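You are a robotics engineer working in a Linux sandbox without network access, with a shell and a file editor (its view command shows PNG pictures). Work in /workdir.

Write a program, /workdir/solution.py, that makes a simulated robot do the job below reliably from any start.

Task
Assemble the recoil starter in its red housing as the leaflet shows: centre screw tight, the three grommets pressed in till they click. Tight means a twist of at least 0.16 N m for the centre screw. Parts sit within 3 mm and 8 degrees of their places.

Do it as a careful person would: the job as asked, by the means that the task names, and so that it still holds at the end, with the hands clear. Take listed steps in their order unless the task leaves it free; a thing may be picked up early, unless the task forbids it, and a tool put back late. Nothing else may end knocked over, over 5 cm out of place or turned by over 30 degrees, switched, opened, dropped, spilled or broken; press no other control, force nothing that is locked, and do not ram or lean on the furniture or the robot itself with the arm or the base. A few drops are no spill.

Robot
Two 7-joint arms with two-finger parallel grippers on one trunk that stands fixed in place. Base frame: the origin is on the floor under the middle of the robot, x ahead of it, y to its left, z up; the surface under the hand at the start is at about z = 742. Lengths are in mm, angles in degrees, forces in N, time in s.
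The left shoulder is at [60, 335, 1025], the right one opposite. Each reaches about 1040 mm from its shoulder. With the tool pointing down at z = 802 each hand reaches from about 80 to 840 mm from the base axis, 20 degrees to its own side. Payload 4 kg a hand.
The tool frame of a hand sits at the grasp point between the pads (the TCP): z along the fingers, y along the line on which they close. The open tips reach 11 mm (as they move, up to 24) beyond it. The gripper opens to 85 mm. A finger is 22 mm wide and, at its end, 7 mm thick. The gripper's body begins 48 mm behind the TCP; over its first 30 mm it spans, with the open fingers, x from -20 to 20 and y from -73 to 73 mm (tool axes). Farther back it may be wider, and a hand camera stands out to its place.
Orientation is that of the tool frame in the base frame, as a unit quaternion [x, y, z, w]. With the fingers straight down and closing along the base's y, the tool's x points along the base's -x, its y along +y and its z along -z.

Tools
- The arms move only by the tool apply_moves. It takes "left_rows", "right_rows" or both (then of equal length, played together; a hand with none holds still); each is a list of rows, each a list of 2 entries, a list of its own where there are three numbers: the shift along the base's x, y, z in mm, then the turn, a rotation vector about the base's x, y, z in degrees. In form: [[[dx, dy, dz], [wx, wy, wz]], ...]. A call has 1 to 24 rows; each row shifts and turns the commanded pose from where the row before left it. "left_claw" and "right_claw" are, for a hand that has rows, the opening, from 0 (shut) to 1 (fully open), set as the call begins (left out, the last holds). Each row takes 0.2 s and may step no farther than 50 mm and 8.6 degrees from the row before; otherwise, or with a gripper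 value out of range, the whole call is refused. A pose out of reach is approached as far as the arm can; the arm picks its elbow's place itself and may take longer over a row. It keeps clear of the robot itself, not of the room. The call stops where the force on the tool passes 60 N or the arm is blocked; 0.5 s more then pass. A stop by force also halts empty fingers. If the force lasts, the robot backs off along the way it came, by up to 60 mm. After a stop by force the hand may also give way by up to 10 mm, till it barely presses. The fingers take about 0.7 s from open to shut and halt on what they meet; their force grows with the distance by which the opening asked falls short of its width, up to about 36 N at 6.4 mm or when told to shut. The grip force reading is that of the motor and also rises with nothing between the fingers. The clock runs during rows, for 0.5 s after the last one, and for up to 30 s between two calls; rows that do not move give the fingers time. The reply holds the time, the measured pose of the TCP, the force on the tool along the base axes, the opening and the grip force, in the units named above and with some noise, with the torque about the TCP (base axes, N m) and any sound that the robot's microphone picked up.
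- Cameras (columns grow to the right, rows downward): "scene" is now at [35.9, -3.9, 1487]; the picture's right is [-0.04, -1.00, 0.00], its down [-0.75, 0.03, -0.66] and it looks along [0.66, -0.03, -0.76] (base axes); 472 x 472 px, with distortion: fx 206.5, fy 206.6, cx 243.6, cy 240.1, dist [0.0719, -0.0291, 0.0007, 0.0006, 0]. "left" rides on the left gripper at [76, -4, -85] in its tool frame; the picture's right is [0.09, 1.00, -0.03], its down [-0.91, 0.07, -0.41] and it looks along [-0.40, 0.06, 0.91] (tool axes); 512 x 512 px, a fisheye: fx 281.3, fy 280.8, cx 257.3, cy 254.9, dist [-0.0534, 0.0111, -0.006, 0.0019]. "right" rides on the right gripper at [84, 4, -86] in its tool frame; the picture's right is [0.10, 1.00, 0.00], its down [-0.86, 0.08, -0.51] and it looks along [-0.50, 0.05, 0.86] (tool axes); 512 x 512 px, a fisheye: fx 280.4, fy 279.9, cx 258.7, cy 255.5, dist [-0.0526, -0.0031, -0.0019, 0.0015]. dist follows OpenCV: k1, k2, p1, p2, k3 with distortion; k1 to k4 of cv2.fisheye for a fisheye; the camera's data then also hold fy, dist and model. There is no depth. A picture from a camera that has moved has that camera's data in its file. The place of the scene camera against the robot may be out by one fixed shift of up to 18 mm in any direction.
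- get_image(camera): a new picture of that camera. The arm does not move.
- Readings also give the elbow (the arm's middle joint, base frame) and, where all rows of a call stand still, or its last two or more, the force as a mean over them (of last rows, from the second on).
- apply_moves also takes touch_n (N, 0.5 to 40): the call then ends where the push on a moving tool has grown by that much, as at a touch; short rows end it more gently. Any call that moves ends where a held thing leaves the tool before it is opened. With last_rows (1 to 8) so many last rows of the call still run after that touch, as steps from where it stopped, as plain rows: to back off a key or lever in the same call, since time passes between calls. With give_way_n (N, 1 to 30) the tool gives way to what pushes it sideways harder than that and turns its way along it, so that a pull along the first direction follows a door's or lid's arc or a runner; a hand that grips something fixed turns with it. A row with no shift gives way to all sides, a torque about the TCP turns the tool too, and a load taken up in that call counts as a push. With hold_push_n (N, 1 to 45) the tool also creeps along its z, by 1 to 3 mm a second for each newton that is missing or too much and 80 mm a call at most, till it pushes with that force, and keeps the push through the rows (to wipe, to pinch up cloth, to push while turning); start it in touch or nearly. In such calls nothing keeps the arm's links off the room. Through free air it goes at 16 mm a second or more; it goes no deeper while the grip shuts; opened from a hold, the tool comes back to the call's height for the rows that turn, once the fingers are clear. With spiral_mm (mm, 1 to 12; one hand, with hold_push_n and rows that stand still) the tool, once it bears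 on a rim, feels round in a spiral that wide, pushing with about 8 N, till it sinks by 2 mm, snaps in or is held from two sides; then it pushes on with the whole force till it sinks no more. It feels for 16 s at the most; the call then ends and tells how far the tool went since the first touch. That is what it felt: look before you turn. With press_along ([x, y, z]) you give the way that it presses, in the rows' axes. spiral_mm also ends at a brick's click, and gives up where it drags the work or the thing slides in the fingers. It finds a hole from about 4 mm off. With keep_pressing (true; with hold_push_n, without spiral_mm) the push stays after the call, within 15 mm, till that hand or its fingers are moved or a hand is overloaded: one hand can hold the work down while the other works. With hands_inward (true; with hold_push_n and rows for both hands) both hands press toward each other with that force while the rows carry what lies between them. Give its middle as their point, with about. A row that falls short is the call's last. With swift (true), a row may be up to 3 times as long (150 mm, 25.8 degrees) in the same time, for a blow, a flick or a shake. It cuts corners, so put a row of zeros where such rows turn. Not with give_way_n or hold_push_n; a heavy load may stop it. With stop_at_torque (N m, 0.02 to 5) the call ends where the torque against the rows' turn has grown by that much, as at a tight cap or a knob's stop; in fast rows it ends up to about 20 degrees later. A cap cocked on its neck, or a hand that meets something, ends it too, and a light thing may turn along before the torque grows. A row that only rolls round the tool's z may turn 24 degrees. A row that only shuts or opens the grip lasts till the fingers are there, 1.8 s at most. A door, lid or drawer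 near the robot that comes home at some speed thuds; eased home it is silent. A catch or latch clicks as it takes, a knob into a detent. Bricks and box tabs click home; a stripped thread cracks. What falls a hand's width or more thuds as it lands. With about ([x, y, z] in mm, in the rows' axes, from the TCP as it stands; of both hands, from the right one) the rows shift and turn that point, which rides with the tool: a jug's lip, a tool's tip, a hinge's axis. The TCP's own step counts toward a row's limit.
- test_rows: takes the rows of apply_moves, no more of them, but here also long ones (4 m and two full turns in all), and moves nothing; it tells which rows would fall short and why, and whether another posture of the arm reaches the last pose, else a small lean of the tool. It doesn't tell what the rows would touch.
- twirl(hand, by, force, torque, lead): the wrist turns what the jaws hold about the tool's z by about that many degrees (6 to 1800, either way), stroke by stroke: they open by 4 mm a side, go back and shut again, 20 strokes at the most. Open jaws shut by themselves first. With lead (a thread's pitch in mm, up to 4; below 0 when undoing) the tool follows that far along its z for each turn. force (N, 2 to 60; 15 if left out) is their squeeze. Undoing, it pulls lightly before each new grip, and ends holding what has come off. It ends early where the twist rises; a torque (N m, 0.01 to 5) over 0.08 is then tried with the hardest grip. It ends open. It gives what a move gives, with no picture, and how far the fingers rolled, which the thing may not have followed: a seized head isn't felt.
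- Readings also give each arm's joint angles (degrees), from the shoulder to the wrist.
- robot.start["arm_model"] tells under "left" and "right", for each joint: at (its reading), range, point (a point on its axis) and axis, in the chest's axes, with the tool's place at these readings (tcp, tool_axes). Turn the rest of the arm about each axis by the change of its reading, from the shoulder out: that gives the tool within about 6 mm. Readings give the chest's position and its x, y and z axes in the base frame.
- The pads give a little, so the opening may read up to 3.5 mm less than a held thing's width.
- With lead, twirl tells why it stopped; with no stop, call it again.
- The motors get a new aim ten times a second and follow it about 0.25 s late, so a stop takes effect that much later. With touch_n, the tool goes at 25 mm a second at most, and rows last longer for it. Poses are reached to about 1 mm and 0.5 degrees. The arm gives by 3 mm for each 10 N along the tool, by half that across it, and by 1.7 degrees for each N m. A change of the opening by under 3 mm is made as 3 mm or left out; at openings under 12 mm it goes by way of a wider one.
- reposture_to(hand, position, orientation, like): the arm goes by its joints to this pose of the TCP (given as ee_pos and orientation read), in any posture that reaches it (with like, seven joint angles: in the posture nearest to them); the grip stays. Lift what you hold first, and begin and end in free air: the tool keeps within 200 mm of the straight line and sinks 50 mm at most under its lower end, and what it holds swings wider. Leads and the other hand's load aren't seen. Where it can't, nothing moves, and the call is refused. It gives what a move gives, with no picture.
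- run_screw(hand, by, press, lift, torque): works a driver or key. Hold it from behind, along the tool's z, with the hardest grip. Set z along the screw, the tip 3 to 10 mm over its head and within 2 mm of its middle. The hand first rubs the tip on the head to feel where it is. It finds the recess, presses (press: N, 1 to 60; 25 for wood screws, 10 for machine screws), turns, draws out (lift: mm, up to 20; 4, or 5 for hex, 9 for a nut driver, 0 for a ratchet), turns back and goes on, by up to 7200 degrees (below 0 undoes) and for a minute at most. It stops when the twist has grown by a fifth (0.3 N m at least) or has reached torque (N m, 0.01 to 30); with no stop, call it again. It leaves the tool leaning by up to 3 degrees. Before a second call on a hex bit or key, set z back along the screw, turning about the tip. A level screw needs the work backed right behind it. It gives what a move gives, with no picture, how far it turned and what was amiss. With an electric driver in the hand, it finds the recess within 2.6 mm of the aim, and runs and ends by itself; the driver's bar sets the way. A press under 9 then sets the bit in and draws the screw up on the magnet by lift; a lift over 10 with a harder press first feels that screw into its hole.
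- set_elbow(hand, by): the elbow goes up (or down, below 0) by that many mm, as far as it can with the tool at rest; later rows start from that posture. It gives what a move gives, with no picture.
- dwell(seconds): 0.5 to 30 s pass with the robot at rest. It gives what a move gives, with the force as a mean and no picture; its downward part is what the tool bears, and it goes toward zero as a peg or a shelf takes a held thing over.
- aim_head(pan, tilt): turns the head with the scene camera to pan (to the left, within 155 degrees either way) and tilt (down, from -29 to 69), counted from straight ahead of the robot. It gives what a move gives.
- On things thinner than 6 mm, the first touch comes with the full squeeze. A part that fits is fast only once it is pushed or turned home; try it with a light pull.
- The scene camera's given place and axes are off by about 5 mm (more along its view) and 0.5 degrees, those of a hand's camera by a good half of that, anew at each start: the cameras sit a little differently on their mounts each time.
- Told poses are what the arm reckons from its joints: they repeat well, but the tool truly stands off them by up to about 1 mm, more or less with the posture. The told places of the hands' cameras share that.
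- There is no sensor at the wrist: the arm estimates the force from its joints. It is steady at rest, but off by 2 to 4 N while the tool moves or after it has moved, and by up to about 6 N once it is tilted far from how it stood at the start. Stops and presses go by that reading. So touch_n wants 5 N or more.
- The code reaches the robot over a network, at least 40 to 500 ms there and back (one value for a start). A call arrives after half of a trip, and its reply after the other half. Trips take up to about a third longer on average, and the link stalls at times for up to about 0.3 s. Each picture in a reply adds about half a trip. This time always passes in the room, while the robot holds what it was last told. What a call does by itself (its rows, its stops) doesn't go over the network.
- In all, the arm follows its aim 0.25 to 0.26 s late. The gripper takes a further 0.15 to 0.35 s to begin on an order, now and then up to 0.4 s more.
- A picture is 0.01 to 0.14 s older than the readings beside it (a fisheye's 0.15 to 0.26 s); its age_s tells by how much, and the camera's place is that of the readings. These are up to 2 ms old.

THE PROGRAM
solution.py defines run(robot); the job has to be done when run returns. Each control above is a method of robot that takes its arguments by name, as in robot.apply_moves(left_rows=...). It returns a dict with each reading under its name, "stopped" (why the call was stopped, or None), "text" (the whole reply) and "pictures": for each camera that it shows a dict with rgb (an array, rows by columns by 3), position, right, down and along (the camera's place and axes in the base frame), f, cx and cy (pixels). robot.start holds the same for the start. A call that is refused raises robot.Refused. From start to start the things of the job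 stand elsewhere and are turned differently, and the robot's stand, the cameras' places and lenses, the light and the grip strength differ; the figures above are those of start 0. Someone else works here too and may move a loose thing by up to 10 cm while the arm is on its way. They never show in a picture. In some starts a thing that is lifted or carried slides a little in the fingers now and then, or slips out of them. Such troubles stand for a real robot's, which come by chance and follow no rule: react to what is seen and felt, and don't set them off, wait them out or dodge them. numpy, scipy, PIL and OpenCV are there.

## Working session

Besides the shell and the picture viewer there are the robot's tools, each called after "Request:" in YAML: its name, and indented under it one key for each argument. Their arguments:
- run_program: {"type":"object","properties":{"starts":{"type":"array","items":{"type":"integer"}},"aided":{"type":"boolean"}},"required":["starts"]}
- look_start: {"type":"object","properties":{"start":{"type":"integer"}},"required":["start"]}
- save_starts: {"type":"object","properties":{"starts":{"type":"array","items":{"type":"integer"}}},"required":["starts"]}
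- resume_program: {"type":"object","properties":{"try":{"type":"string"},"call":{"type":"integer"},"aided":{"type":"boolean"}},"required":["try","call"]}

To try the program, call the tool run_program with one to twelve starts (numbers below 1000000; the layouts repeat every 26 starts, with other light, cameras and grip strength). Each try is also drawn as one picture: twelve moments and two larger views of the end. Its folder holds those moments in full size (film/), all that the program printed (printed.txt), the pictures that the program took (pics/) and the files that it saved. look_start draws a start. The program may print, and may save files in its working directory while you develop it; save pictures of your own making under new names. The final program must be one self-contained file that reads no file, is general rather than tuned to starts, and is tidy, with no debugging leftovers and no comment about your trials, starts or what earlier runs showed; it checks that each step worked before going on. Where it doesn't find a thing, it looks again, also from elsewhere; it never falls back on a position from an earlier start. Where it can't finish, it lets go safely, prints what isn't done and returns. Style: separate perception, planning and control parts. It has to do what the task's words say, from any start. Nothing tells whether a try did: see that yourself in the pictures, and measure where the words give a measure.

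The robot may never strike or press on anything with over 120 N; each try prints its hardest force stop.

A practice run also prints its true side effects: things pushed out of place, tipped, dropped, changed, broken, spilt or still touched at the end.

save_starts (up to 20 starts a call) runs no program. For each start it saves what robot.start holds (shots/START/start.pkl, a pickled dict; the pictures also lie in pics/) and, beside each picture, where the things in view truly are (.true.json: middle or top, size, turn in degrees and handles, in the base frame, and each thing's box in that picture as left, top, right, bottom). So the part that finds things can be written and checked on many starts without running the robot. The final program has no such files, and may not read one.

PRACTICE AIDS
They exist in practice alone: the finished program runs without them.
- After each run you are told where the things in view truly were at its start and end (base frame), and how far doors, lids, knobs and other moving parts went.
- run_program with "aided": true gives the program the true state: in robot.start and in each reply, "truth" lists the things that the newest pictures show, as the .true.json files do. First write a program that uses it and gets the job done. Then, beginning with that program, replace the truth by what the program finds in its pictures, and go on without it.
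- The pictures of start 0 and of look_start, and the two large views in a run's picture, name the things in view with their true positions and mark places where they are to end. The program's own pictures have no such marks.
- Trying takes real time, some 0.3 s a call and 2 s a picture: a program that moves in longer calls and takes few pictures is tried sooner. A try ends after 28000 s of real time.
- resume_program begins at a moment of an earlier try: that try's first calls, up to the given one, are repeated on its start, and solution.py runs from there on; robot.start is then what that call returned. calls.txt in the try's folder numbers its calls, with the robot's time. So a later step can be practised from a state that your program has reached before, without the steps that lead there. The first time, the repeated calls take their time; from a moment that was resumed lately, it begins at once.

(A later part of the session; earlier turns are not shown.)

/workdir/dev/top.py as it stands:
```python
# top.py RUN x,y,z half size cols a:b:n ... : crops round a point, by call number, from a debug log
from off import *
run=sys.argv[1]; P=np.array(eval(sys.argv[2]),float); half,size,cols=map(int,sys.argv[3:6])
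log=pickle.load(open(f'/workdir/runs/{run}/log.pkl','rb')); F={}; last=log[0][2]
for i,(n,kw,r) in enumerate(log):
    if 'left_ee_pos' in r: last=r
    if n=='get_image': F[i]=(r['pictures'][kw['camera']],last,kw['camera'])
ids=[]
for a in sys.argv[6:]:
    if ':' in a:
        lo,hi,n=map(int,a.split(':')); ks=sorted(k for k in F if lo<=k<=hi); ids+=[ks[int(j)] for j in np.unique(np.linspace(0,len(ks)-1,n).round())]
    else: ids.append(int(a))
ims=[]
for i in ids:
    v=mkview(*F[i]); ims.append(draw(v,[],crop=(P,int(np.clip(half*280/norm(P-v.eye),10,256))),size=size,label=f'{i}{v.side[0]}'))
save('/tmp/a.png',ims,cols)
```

View /tmp/a1.png

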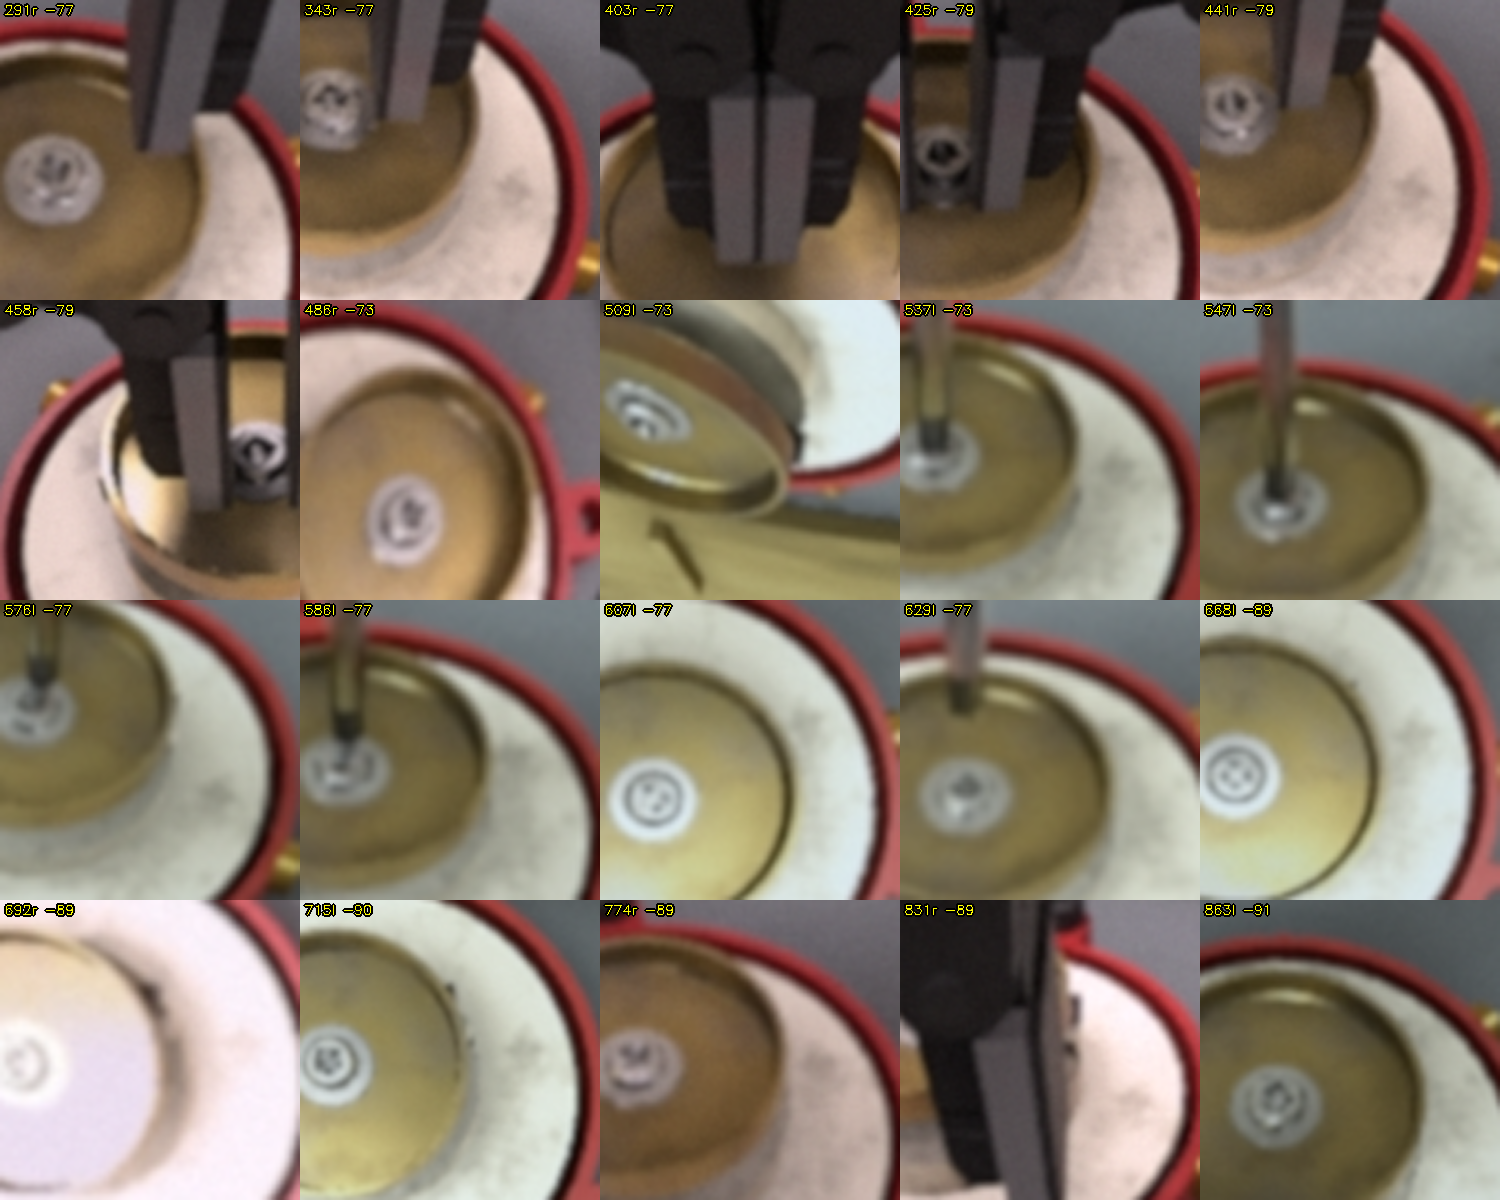

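View /tmp/a.png

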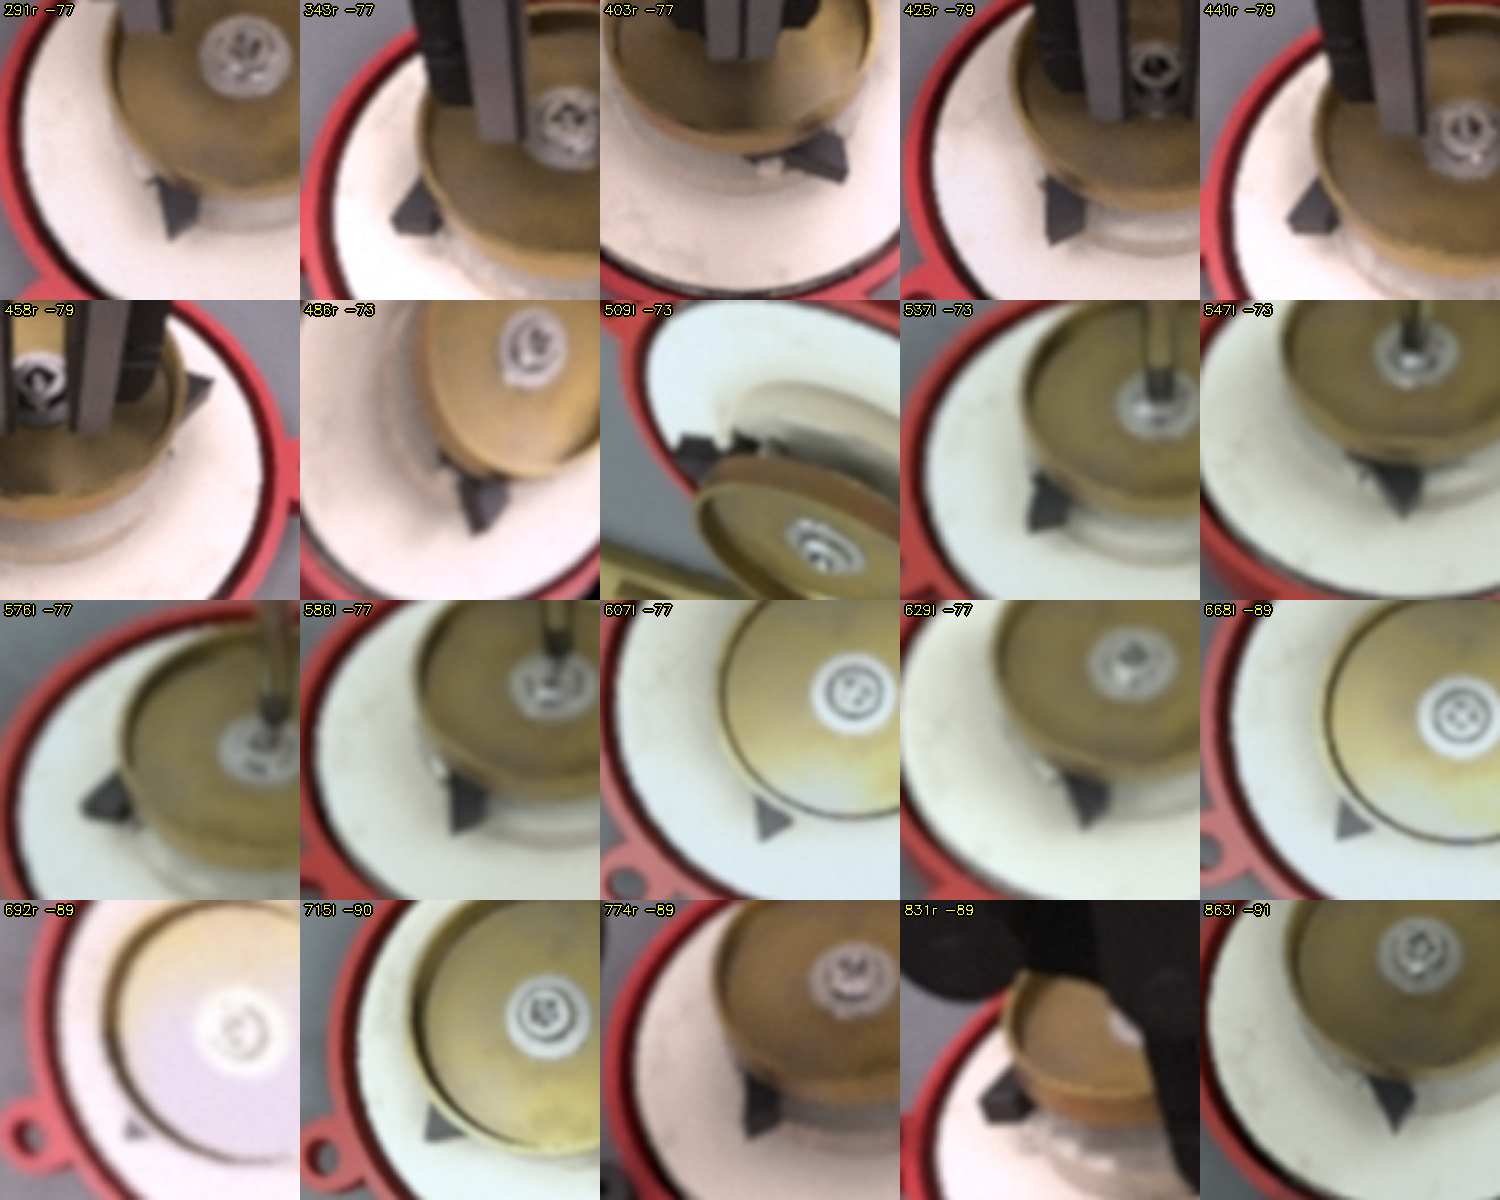

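```bash
cd /workdir && cat src/25_scene.py
```

```text
# =============================================================================
# Perception: finding and following the things on the bench
# =============================================================================

BENCH_HEIGHT = 742.0
GRAIN = {HANDLE: 3.0, RIM: 2.5, TRAY: 4.0, PULLEY: 1.6, CASSETTE: 1.2, PLATE: 1.2}
FINE_GRAIN = 0.8
LEAST_SUPPORT = {HANDLE: 0.4, DRIVER: 0.4, RIM: 0.5, HOUSING: 0.45, TRAY: 0.55, CASSETTE: 0.45, PULLEY: 0.4,
                 PLATE: 0.55, GROMMET: 0.55, PAWL: 0.42, SHIM: 0.55, SPRING: 0.52, SCREW: 0.48}

# The leans in which a thing rests on a level face, and those in which it may rest against something.
STABLE = {CASSETTE: (0,), SHIM: (0,), PULLEY: (0,), PAWL: (0, 180, 90, -90), SPRING: (0, 90), PLATE: (0, 180),
          SCREW: (0, 63, 180), GROMMET: (0, 90, 180), DRIVER: (86.5,)}
PROPPED = {CASSETTE: (18, 38, 60), SHIM: (20, 45, 68), PULLEY: (14, 30, 48), PAWL: (0, 180, 90, -90), SPRING: (25, 55),
           PLATE: (18, 38, 60), SCREW: (25, 0, 45, 95, 140), GROMMET: (30, 0, 65, 120)}
PAWL_DROOP = 6.5


def resting(shape, scale, level, rotation=np.eye(3)):
    """The body over the origin, turned like this, with its lowest point at the level."""
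    body = Body(shape, pose(rotation=rotation), scale)
    return body.moved(Z * (level - body.cloud[:, 2].min()))


def stands(part):
    """Tells whether the part stands on a stem."""
    return part.shape in (SCREW, GROMMET) and part.tilt < 12


def clearance(bodies, points):
    """How far each point lies from the nearest of the bodies; negative inside one."""
    return np.min([body.shape.distance(body.local(points)) for body in bodies], 0)


def is_seen(body, strictness=1.0):
    """Tells whether the pictures bear the body out.  On its side, a small part shows fainter edges."""
    if body is None:
        return False
    allowance = {SCREW: (1, 0.52, 1.15), GROMMET: (1, 0.8, 1)}.get(body.shape, (1, 1, 1))[round(body.tilt / 95)]
    return body.support >= strictness * allowance * LEAST_SUPPORT[body.shape]


def nearest_views(views, point, count):
    seeing = [view for view in views if view.sees(point[None])[0]]
    return sorted(seeing, key=lambda view: norm(view.eye - point))[:count]


def mark_bearing(views, body, radius, height, weights, others=()):
    """The bearing on a circle round the body's axis at which a tone stands out from its neighbours."""
    points = body.point(radius * bearing(np.arange(360.0)) + height * Z)
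    contrast = np.zeros(360)
    for view in views:
        seen = view.sees(points, others)
        tone = np.full(360, np.nan)
        tone[seen] = windows(view.tones @ weights, view.project(points[seen]), 0).ravel()
        tone = np.mean([np.roll(tone, k) for k in range(-3, 4)], 0)
        contrast += np.nan_to_num(tone - np.maximum(np.roll(tone, 12), np.roll(tone, -12)))
    return contrast


def orient(views, body, others=()):
    """Turns a nearly round body about its axis till its small features match the pictures."""
    if body.shape is CASSETTE:
        return body.spun(mark_bearing(views, body, 32.5, 11, Z - 150 * X, others).argmax() + 90)
    if body.shape is HOUSING:
        return body.spun(120 * mark_bearing(views, body, 58, 25, Y - X, [body])[::120].argmax())
    if body.shape is RIM:
        return body.at(orient(views, replace(body, shape=LUGS)).frame)
    if body.shape in (LUGS, PULLEY):
        options = [body.spun(angle) for angle in np.arange(0, body.shape.period, 3.75) - body.shape.period / 2]
        return max(options, key=lambda option: sum(view.match(option, 0, others).item() for view in views))
    return body


def refine(views, body, spread, reach=4.0, others=()):
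    """The body's pose by the pictures, from a guess that is up to reach mm off."""
    body = triangulate(views, body, reach, spread, others)
    body = fit(views, body, spread, reaches=(4, 3, 2.5, 2), others=others)
    return fit(views, orient(views, body, others), spread, reaches=(2.5, 2, 1.5, 1.5), others=others)


def locate(views, guesses, centre, radius, spread, known=(), others=(), count=4):
    """The likeliest pose of a thing within the radius, or None."""
    grain = GRAIN.get(guesses[0].shape, FINE_GRAIN)
    centre = np.array([centre[0], centre[1], guesses[0].middle[2]])
    rough = [body for view in views for body in search(view, guesses, centre, radius, grain, known)]
    found = distinct(rough, 3 * grain, count)
    for reach in (4 * grain, 2 * grain):
        found = [refine(nearest_views(views, body.middle, 4), body, spread, reach, others) for body in found]
    return max((body for body in found if body.shape is not PAWL or evenness(views, body, others) > 0.4),
               key=lambda body: body.support, default=None)


def evidence(views, body, others=()):
    """Like the support, but it favours the pose that explains more edges."""
    return (body.support - 0.2) * np.sqrt(sum(len(view.outline(body, others)[0]) for view in views))


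def identify(views, guesses, spread, others):
    """The pose that best explains the pictures, from guesses at how a thing is turned where it lies."""
    reach, options = 7 * GRAIN.get(guesses[0].shape, FINE_GRAIN), []
    for guess in guesses:
        body = triangulate(views, guess, reach, spread, others)
        options.append(replace(body, support=np.mean([view.match(body, 1, others).max() for view in views])))
    found = [refine(views, body, spread, 1, others) for body in distinct(options, 0.5, 7)]
    return max(found, key=lambda body: (is_seen(body), evidence(views, body, others)))


def changes(views, earlier, centre, radius, known, former):
    """Three spots, level with the centre, where the views show edges that are neither old nor of known things."""
    steps = np.arange(-radius, radius, 1.0)
    points = centre + np.stack(np.meshgrid(steps, steps, [0]), -1)[:, :, 0]

    def edginess(view):
        strength = cv2.remap(abs(view.edge_directions), (view.project(points) + MARGIN).astype(np.float32), None, 1)
        seen = view.sees(points.reshape(-1, 3)).reshape(strength.shape)
        return np.where(seen, cv2.GaussianBlur(strength, (0, 0), 4), np.nan)

    def free_of(bodies):
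        mask = np.ones(points.shape[:2])
        for body in bodies:
            hull = cv2.convexHull(np.round((body.cloud - points[0, 0])[:, :2]).astype(np.int32))
            cv2.polylines(cv2.fillConvexPoly(mask, hull, 0), [hull], True, 0, 8)
        return mask

    now, before = (np.array([edginess(view) for view in group]) for group in (views, earlier))
    change = np.nan_to_num(np.fmin.reduce(now) - 1.5 * np.fmin.reduce(before) * free_of(former))
    change *= (np.isfinite(now).sum(0) > 1) * free_of(known)
    peaks = change * (change == cv2.dilate(change, np.ones((17, 17))))
    return list(points.reshape(-1, 3)[np.argsort(-peaks, axis=None)[:3]])


def in_fingers(views, gripped, latest):
    """The pose of a held thing in the tool frame: about as it was gripped, unless it has clearly slid.

    A tilt of the screw needs more proof, since its stem is hardly seen.
    """
    def merit(body):
        return body.support - (0.008 if body.shape is SCREW else 0.002) * angle_between(body.axis, kept.axis)

    views = [view.from_hand() for view in views]
    if latest.shape is DRIVER:
        return fit(views[-1:], latest, (1, 1.5, 0.5, 1, 2, 1))
    kept = fit(views, gripped, (1, 0.5, 0.3, 0.5, 2, 3))
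    turns = product([0], range(-14, 15, 7), range(-18, 19, 3) if latest.shape.period else [0])
    starts = [slide(views[-1], latest.at(turned(latest.frame, np.array(angles), 24 * Z)), 10) for angles in turns]
    slid = max(fit(views, kept, (3, 0.5, 0.3, 0.5, 1, 1), start=slide(views[-1], kept, 10)),
               *(fit(views, kept, (3, 0.5, 0.5, 1, 10, 10), start=start) for start in distinct(starts, 0.7, 4)),
               key=merit)
    print('  in hand', round(kept.support, 2), round(merit(slid), 2), slid.middle - kept.middle, turn_vector(slid.frame @ inv(kept.frame)))  #D
    return slid if 1 - merit(slid) < 0.88 * (1 - kept.support) else kept


class Scene:
    """What is known of the bench: the housing, the tray, the loose things and the fitted parts."""

    def __init__(self):
        self.housing = self.tray = None
        self.loose = []
        self.seated = []
        self.doubted = []
        self.failed_picks = []
        self.record = []
        self.housing_record = []
        self.surveyed = []

    @property
    def floor(self):
        return self.housing.position[2] if self.housing else BENCH_HEIGHT

    @property
    def fitted(self):
        return self.contents(self.housing)

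    @property
    def decoys(self):
        """What was faintly like a part, and could not be picked up time and again."""
        return [body for body in self.doubted
                if body.support < 0.75 and sum(norm(body.middle - other.middle) < 7 for other in self.doubted) > 2]

    def contents(self, housing):
        return [part.carried(housing.frame) for part in self.seated]

    def bodies(self, *without):
        return [body for body in (self.housing, self.tray, *self.fitted, *self.loose)
                if body is not None and body not in without]

    def obstacles(self, *without):
        return [*self.bodies(*without), replace(self.housing, shape=ROPE_EYE)]

    def covers(self, point, margin=0):
        return WORK_AREA.distance(self.tray.local(point) * (1, 1, 0)) < margin

    def parts(self, shape):
        return [part for part in self.loose if part.shape is shape]

    def find_housing(self, views):
        scales = [self.housing.scale] if self.housing else (0.9, 0.96, 1.02, 1.08)
        guesses = [resting(RIM, scale, self.floor).spun(yaw) for scale in scales for yaw in (0, 40, 80)]
        spread = (10, 10, 2, 0, 0, 10) if self.housing else (10, 10, 10, 0, 0, 10, 5)
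        rim = locate(views, guesses, np.mean([view.eye for view in views], 0), 350, spread, count=2)
        if rim is not None:
            near = nearest_views(views, rim.middle, 4)
            for _ in range(1 if self.housing else 3):
                rims = [refine(near, replace(rim, scale=rim.scale * change), spread, others=self.contents(rim))
                        for change in ([1] if self.housing else (0.95, 0.975, 1, 1.025, 1.05))]
                rim = max(rims, key=lambda body: body.support)
            print('  find housing', rim.position, round(rim.scale, 3), round(rim.support, 2))  #D
        if is_seen(rim):
            self.housing = orient(views, replace(rim, shape=HOUSING))
        return is_seen(rim)

    def find_tray(self, views):
        guesses = [resting(TRAY, self.housing.scale, self.floor).spun(yaw) for yaw in range(0, 360, 5)]
        tray = locate(views, guesses, self.housing.position, 330, (10, 10, 2, 0, 0, 5), [self.housing])
        self.tray = tray if is_seen(tray) else self.tray
        print('  find tray', tray and (tray.position, round(tray.support, 2)))  #D
        return is_seen(tray)

    def laid_out(self, shape):
        """The poses in which a part can have been laid out, over the origin."""
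        scale, top = self.housing.scale, self.floor + 10 * self.housing.scale
        if shape in (CASSETTE, PULLEY, PLATE):
            return [resting(shape, scale, self.floor)]
        if shape is PAWL:
            return [resting(shape, scale, top).spun(yaw) for yaw in range(0, 360, 15)]
        if shape is SHIM:
            rib = self.tray.frame[:3, 0]
            return [resting(shape, scale, top + 8 * scale),
                    *(resting(shape, scale, top, turn(rib * lean)) for lean in (-26, -17, 0, 17, 26))]
        return [resting(shape, scale, top + rise * scale) for rise in ((0, 4.8) if shape is SCREW else (0,))]

    def find_laid_out(self, views, shape, centre, radius):
        self.add(locate(views, self.laid_out(shape), centre, radius, self.spread(shape),
                        [self.housing, *self.loose, *self.decoys], self.bodies()), 0.8)

    def level_under(self, point):
        """The height of the uppermost known face under a point."""
        plumb = point * (1, 1, 0) + np.arange(self.floor, point[2], 0.5)[:, None] * Z
        return plumb[clearance(self.bodies(), plumb) < 0.25, 2].max(initial=self.floor)

    def exposed(self, part):
        """The part's points, without those of a stem that stands in a hole of the tray."""
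        if stands(part) and self.tray.shape.distance(self.tray.local(part.point(4 * Z))) < 0:
            return part.cloud[norm(part.local(part.cloud)[:, :2], axis=1) > 4.5]
        return part.cloud

    def fallen(self, shape, leans, spot):
        """The part at this spot, with each of these leans in each direction."""
        level = self.level_under(spot + 5 * Z)
        bodies = [resting(shape, self.housing.scale, level,
                          turn(Z * yaw) @ turn(Y * lean) @ turn(-Z * PAWL_DROOP * bearing(lean)[1]))
                  for lean in leans
                  for yaw in range(0, 360, 20 if lean % 180 > 50 or shape is PAWL else 45 if lean % 180 else 360)]
        return [body.moved((spot - body.middle) * (1, 1, 0)) for body in bodies]

    def identify(self, views, shape, spot):
        """How the part lies at this spot: in a stable pose, unless another one fits clearly better."""
        others = self.bodies()
        stable = identify(views, self.fallen(shape, STABLE[shape], spot), (5, 5, 1, 0.2, 0.2, 10), others)
        leaning = [guess.moved(spot - guess.middle) for guess in self.fallen(shape, PROPPED[shape], spot)]
        propped = identify(views, leaning, (5, 5, 5, 12, 12, 12), others)
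        return propped if propped.support > max(stable.support + 0.1, LEAST_SUPPORT[shape]) else stable

    def novelty(self, views, part, strictness=1.0):
        """How much better the views bear the part out than those of the survey; zero if it cannot lie there."""
        others, cloud = self.bodies(), self.exposed(part)
        gap = min(cloud[:, 2].min() - self.floor, clearance(others, cloud).min())
        second = sorted(support([view], part, others) for view in views)[-2]
        lookalikes = [*(body.middle for body in (*self.loose, *self.decoys)), *self.housing.point(EARS + 24 * Z)]
        taken = norm(lookalikes - part.middle, axis=1).min() < 7
        if (abs(gap) > 4 or second < 0.6 * part.support or taken or not is_seen(part, strictness)
                or evenness(views, part, others) < 0.45 * strictness):
            return 0.0
        if any(norm(body.middle - part.middle) < body.shape.radius + 8 for body in self.surveyed):
            return part.support - 0.15
        inside = norm((part.middle - self.housing.position)[:2]) < 60
        record = nearest_views(inside and self.housing_record or self.record, part.middle, 3) or self.record
        earlier = refine(record, part, (1.5, 1.5, 1.5, 0, 0, 0), 2, others)
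        return part.support - earlier.support * min(1, evenness(record, earlier, others) / 0.7)

    def strays(self, views, shape, centre, radius):
        """What may be the part, any way up on the bench, on the tray or in the housing; the likeliest first."""
        grain, others = GRAIN.get(shape, FINE_GRAIN), self.bodies()
        known = [*self.loose, *self.decoys, *(part for part in self.fitted if part.shape is shape)]
        areas = [(np.append(centre[:2], self.floor + 10), radius)]
        if norm((self.housing.position - centre)[:2]) < radius + 60:
            areas.append((self.housing.point(Z * (38 if len(self.seated) > 2 else 22)), 70))
        rough, leans = [], {*STABLE[shape], *PROPPED[shape][:1 if shape.radius < 20 else None]}
        for (middle, extent), view in product(areas, views):
            guesses = [guess.moved(np.maximum(middle - guess.middle, 0)) for guess in self.fallen(shape, leans, middle)]
            rough += distinct(search(view, guesses, middle, extent, grain, known, self.tray.yaw), 3 * grain, 12)
        rough = [fit(views, triangulate(views, body, 7 * grain, (6, 6, 12), others), (4, 4, 4, 8, 8, 8),
                     reaches=(3, 2, 1.5), others=others) for body in rough if self.covers(body.middle)]
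        former = [body for body in self.surveyed if all(norm(body.middle - other.middle) > 6 for other in known)]
        spots = changes(views, self.record, *areas[0], [self.housing, *known], former) if shape.radius < 20 else []
        spots += [body.middle for body in self.doubted[-1:] if norm(body.middle - centre) < 10]
        rough = [replace(body, support=evidence(views, body, others)) for body in rough
                 if evenness(views, body, others) > 0.3]
        most = len(spots) + 3
        for body in sorted(rough, key=lambda body: -body.support):
            if len(spots) < most and all(norm(body.middle - spot) > 10 * grain for spot in spots):
                spots.append(body.middle)
        found = [self.identify(views, shape, spot) for spot in spots]
        print('  stray', *[(*b.middle.round().astype(int).tolist(), round(b.tilt), round(float(b.support), 2), round(float(self.novelty(views, b)), 2), round(float(evenness(views, b, others)), 2)) for b in found])  #D
        rated = [replace(part, support=self.novelty(views, part, 0.75)) for part in found]
        return [part for part in distinct(rated, 10, 3) if part.support > 0.13]

    def confirm(self, views, stray):
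        """Tells whether views from round a stray part bear it out.  If so, enters it."""
        part = self.identify(views, stray.shape, stray.middle)
        print('  confirm', part.middle, round(part.tilt), round(part.support, 2), round(self.novelty(views, part), 2), round(evenness(views, part, self.bodies()), 2))  #D
        if self.novelty(views, part) > 0.18:
            return self.add(part) is not None
        self.doubted += [stray] * 2
        return False

    def find_driver(self, views, centre, radius):
        """Enters the screwdriver as lying on the bench, unless it is clearly seen with its tip on something."""
        def lying(yaw, scale):
            return resting(DRIVER, scale, self.floor - 1, turn(Z * yaw) @ turn(Y * STABLE[DRIVER][0]))

        guesses = [replace(lying(yaw, 1.0), shape=HANDLE) for yaw in range(0, 360, 10)]
        handle = locate(views, guesses, centre, radius, (5, 5, 3, 3, 3, 4, 4))
        if handle is None:
            return False
        free = fit(views, replace(handle, shape=DRIVER), (2, 2, 2, 1, 1, 1, 1), others=self.bodies())
        flat = lying(azimuth(free.axis), free.scale)
        flat = flat.moved((free.point(150 * Z) - flat.point(150 * Z)) * (1, 1, 0))
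        flat = fit(views, flat, (3, 3, 0, 0, 0, 3, 1), others=self.bodies())
        propped = free.position[2] > flat.position[2] + 3 and free.support > flat.support + 0.02
        print('  driver fits', round(free.support, 2), round(flat.support, 2), round(free.position[2] - flat.position[2], 1))  #D
        return self.add(free if propped else flat) is not None

    def add(self, part, strictness=1.0):
        """Enters a loose thing, if the pictures bear it out, and gives it back."""
        if part: print('  see', part.shape.name[-6:], part.position, round(part.tilt), round(part.yaw), round(part.support, 2))  #D
        if not (is_seen(part, strictness) and self.covers(part.middle, np.ptp(part.cloud, axis=0).max() / 6)):
            return None
        if part.shape is PULLEY and abs(wrap(part.yaw - self.housing.yaw)) > 90:
            part = part.spun(180)
        self.loose.append(self.grounded(part))
        return self.loose[-1]

    def follow_part(self, views, part, strictness):
        """Updates a loose thing and the tray by close views.  Gives None if the thing has gone."""
        if self.tray and self.tray.shape.distance(self.tray.local(part.middle)) < 40:
            tray = refine(views, self.tray, (2, 2, 2, 0.3, 0.3, 1), 3, self.loose)
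            self.tray = tray if is_seen(tray) else self.tray
        self.loose.remove(part)
        spread = self.spread(part.shape)
        if self.lies_flat(part):
            spread = (3, 3, 2, 0.01, 0.01, 6)
        elif all(abs(part.tilt - abs(lean)) > 4 for lean in STABLE[part.shape]):
            spread = (3, 3, 2, 8, 8, 6)
        options = [refine(views, part, spread, reach, self.bodies()) for reach in (6, 1.5)]
        return self.add(max(options, key=lambda option: option.support), strictness)

    def lies_flat(self, part):
        """Tells whether the part is a shim that lies flat on the bench or on the tray."""
        levels = np.array([self.floor, self.tray.point(10 * Z)[2]])
        return part.shape is SHIM and part.tilt < 4 and abs(part.middle[2] - levels).min() < 3

    def grounded(self, part):
        """The part, with its pose corrected by the face on which it rests."""
        if stands(part):
            part = part.at(turned(part.frame, swing(part.axis, Z), part.point(13 * Z)))
        lowest = self.exposed(part)[:, 2].min()
        if part.shape in (CASSETTE, PULLEY, PLATE):
            return part.moved(Z * max(0, self.floor - lowest))
        gap = lowest - self.level_under(np.append(part.middle[:2], lowest + 4.5))
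        sunk = gap < 0 and part.shape not in (SHIM, DRIVER)
        return part.moved(-gap * Z) if abs(gap) < 4 and (sunk or self.lies_flat(part)) else part

    def follow_housing(self, views):
        """Updates the housing's pose.  Tells whether it is still about where it was."""
        depth = 2 if len(views) > 1 else 0.1
        level = self.housing.at(pose(self.housing.position, turn(Z * self.housing.yaw)))
        moved = triangulate(views, level, 6, (5, 5, depth), self.fitted)
        spun = moved.at(orient(views, replace(moved, shape=LUGS)).frame)
        housing = max((fit(views, start, (3, 3, depth, 0.2, 0.2, 4), reaches=(5, 4, 3, 2, 1.5, 1.5),
                           others=self.contents(start)) for start in distinct([moved, spun], 1, 2)),
                      key=lambda body: body.support)
        print('  housing', housing.position - self.housing.position, round(wrap(housing.yaw - self.housing.yaw), 1), round(housing.support, 2))  #D
        if is_seen(housing):
            self.housing = housing
        return is_seen(housing)

    def follow_pulley(self, views):
        """Updates the pulley's pose."""
        index = [part.shape for part in self.seated].index(PULLEY)
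        others = [*self.fitted, self.housing]
        known = others.pop(index)
        pulley = max((fit(views, start, (0.5, 0.5, 0.3, 0.1, 0.1, 4), others=others)
                      for start in distinct([known, orient(views, known, others)], 2, 2)),
                     key=lambda body: body.support - 0.001 * body.apart(known)).carried(inv(self.housing.frame))
        self.turn_pulley(pulley.yaw)
        self.seated[index] = pulley
        print('  pulley', pulley.position, round(pulley.yaw, 1), round(pulley.support, 2))  #D

    def turn_pulley(self, yaw):
        """Enters the pulley, with the pawls on it, as turned to this yaw in the housing."""
        change = pose(rotation=turn(Z * (yaw - next(part.yaw for part in self.seated if part.shape is PULLEY))))
        self.seated = [part.carried(change) if part.shape in (PULLEY, PAWL) else part for part in self.seated]

    def lag(self, pawl, step):
        """The pulley's yaw in the housing, by where the pawl of this step sits on its pin."""
        return wrap(azimuth(self.housing.local(pawl.position)) - step.yaw)

    def seat(self, step):
        """The part of this step as it is to sit."""
        base = next(body for body in (self.housing, *self.fitted) if body.shape is step.base)
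        return Body(step.shape, pose(base.point(step.place), base.frame[:3, :3]), base.scale).spun(step.yaw)

    def sits(self, views, step):
        """Tells whether the views show the part of this step in its seat."""
        def swung(angle):
            return seat.at(turned(seat.frame, angle * Z, self.housing.position))

        seat = self.seat(step)
        part = max((refine(views, swung(angle), (2, 2, 4, 2, 2, 5), 5, self.bodies())
                    for angle in ((0, 12, -12) if step.base is PULLEY else (0,))), key=lambda body: body.support)
        if step.base is PULLEY and abs(self.lag(part, step)) < 15:
            seat = swung(self.lag(part, step) - self.lag(seat, step))
        offset = seat.local(part.position)
        spin = wrap(part.yaw - seat.yaw, step.shape.period) if step.shape.period else 0
        print('  sits', offset, round(part.tilt, 1), round(spin, 1), round(part.support, 2), round(self.lag(part, step), 1) if step.base is PULLEY else '')  #D
        sitting = (part.support > 0.7 * LEAST_SUPPORT[step.shape] and norm(offset[:2]) < 2.2 and offset[2] < 2.6
                   and part.tilt < 8 and abs(spin) < 6.5)
        if sitting:
            self.housing_record = views
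        return sitting

    def enter(self, step):
        self.seated.append(self.seat(step).carried(inv(self.housing.frame)))

    @staticmethod
    def spread(shape):
        tilt = {SHIM: 8, DRIVER: 0.1, SCREW: 1.5, GROMMET: 1.5}.get(shape, 0.3)
        return 3, 3, 0.1 if shape is DRIVER else 2, tilt, tilt, 6
```

```bash
cd /workdir && sed -n 57,121p runs/053_start24/dbg.txt | cut -c1-150; ./py dev/top.py 053_start24 657,8,788 42 375 4 145:265:24 >/dev/null
```

```text
== fit the pawl 121
  see pawl [ 652.9 -140.4  758.5] 0 -6 0.79
  grasp right 7.8 [  -0.   -0. -276.] [-0. -0. 12.] [ 0.  19.1  1.5] 5 False
  down False [-0.7 -0.5 -0.6]
  width -0.0
  in hand 0.61 0.61 [0. 0. 0.] [ 0.  -0.1  0. ]
  in hand 0.65 0.67 [-0.2 -0.   0.3] [ 0.1 -2.  -0.1]
  load [0.9 0.1 0.2] [ 0.  -2.3  1.8] 0.65 6.5
  housing [-0.1  0.4  0.8] 0.3 0.78
  pulley [ 0.2  0.1 16.1] 0.3 0.66
  insert [0.9 0.1 2.3] 9 call 153
  lag 2.8
  lag 0.1
  housing [-0.5  0.7  0.1] 0.1 0.77
  sits [-0. -0. -0.] 1.7 -2.8 0.65 4.4
== fit the pawl 160
  see pawl [ 693.  -131.2  758.1] 0 -12 0.81
  grasp right 11.1 [  -0.   -0. -282.] [   0.    0. -167.] [-0.  19.1  1.5] 5 False
  down False [ 0.  -0.3 -0.3]
  width -0.0
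  in hand 0.58 0.6 [ 0. -0.  0.] [ 0.3 -1.9  1.2]
  in hand 0.62 0.63 [-0.1  0.   0.1] [ 0.  -0.5  0.1]
  load [ 0.  -0.1  0.1] [-0.  -0.5  1. ] 0.62 6.5
  housing [ 1.1  0.5 -0.2] -0.1 0.74
  pulley [ 0.1  0.3 16.3] 4.6 0.72
  insert [0.9 0.8 0.5] 8 call 185
  lag 0.5
  housing [ 0.9 -1.2  0.2] 0.1 0.76
  sits [ 0.3 -0.  -1.7] 1.1 -3.3 0.62 5.2
== fit the friction spring 191
  see spring [ 634.4 -171.2  760.2] 0 0 0.76
  grasp right 1.1 [ -0.  -0. -30.] [ -0.  -0. -67.] [0. 0. 2.] 9 False
  down False [ 0.2 -0.  -0.1]
  width -0.5
  in hand 0.44 0.42 [-0.2  0.7  0. ] [ 0.2 -9.6  2.3]
  in hand 0.44 0.44 [-0.2  0.   0.3] [-0.1  1.2  0.6]
  load [ 0.3 -0.1  0.2] [-0.   1.1  0. ] 0.44 19.4
  housing [-0.7  0.2 -0.2] 0.1 0.76
  insert [0.4 0.4 1.1] 7 call 221
  housing [ 0.  0. -0.] 0.0 0.72
  sits [ 1.7  0.1 -1.1] 5.9 0 0.51 
== fit the friction plate 226
  see  plate [503.3 230.4 747.1] 0 0 0.68
  grasp left 0.8 [0. 0. 0.] [ -0.  -0. -17.] [-0. -0.  2.] 9 False
  down False [ 0.   0.1 -0.2]
  width 0.1
  in hand 0.54 0.52 [-0.  -0.   0.1] [0.1 0.  0. ]
  in hand 0.39 0.4 [-0.4  0.   0.6] [ 0.3 -0.6  0.7]
  load [-0.1  0.1  0.2] [0.1 0.5 0. ] 0.39 50.4
  housing [-0.5 -0.9 -0.2] -0.3 0.75
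  insert [ 0.4 -0.1  0.1] 8 call 258
  housing [ 0.  -0.1 -0.5] 0.0 0.74
  sits [0.4 0.8 0. ] 2.3 0 0.54 
== fit the centre screw 263
  see  screw [ 659.3 -186.8  759.9] 2 0 0.66
  grasp right 3.8 [ -0.  -0. -30.] [-0. -0. -8.] [0.  0.  6.1] 5 False
  down False [ 0.5 -0.2 -0.4]
  width -0.7
  in hand 0.4 0.41 [-0.  0.  0.] [ 0.  -0.1 -0. ]
  in hand 0.37 0.37 [-0.  -0.   0.1] [ 0.  -0.2  0. ]
  load [-0.1 -0.1  0. ] [ 0.  -1.3  0. ] 0.37 15.1
  housing [-0.   0.8  0.7] 0.2 0.74
  insert [ 0.3 -0.1 -0.9] 2 call 288
  housing [ 0.4 -0.  -0.1] -0.0 0.75
  sits [ 0.3  0.8 -1.9] 2.1 0 0.63 
```

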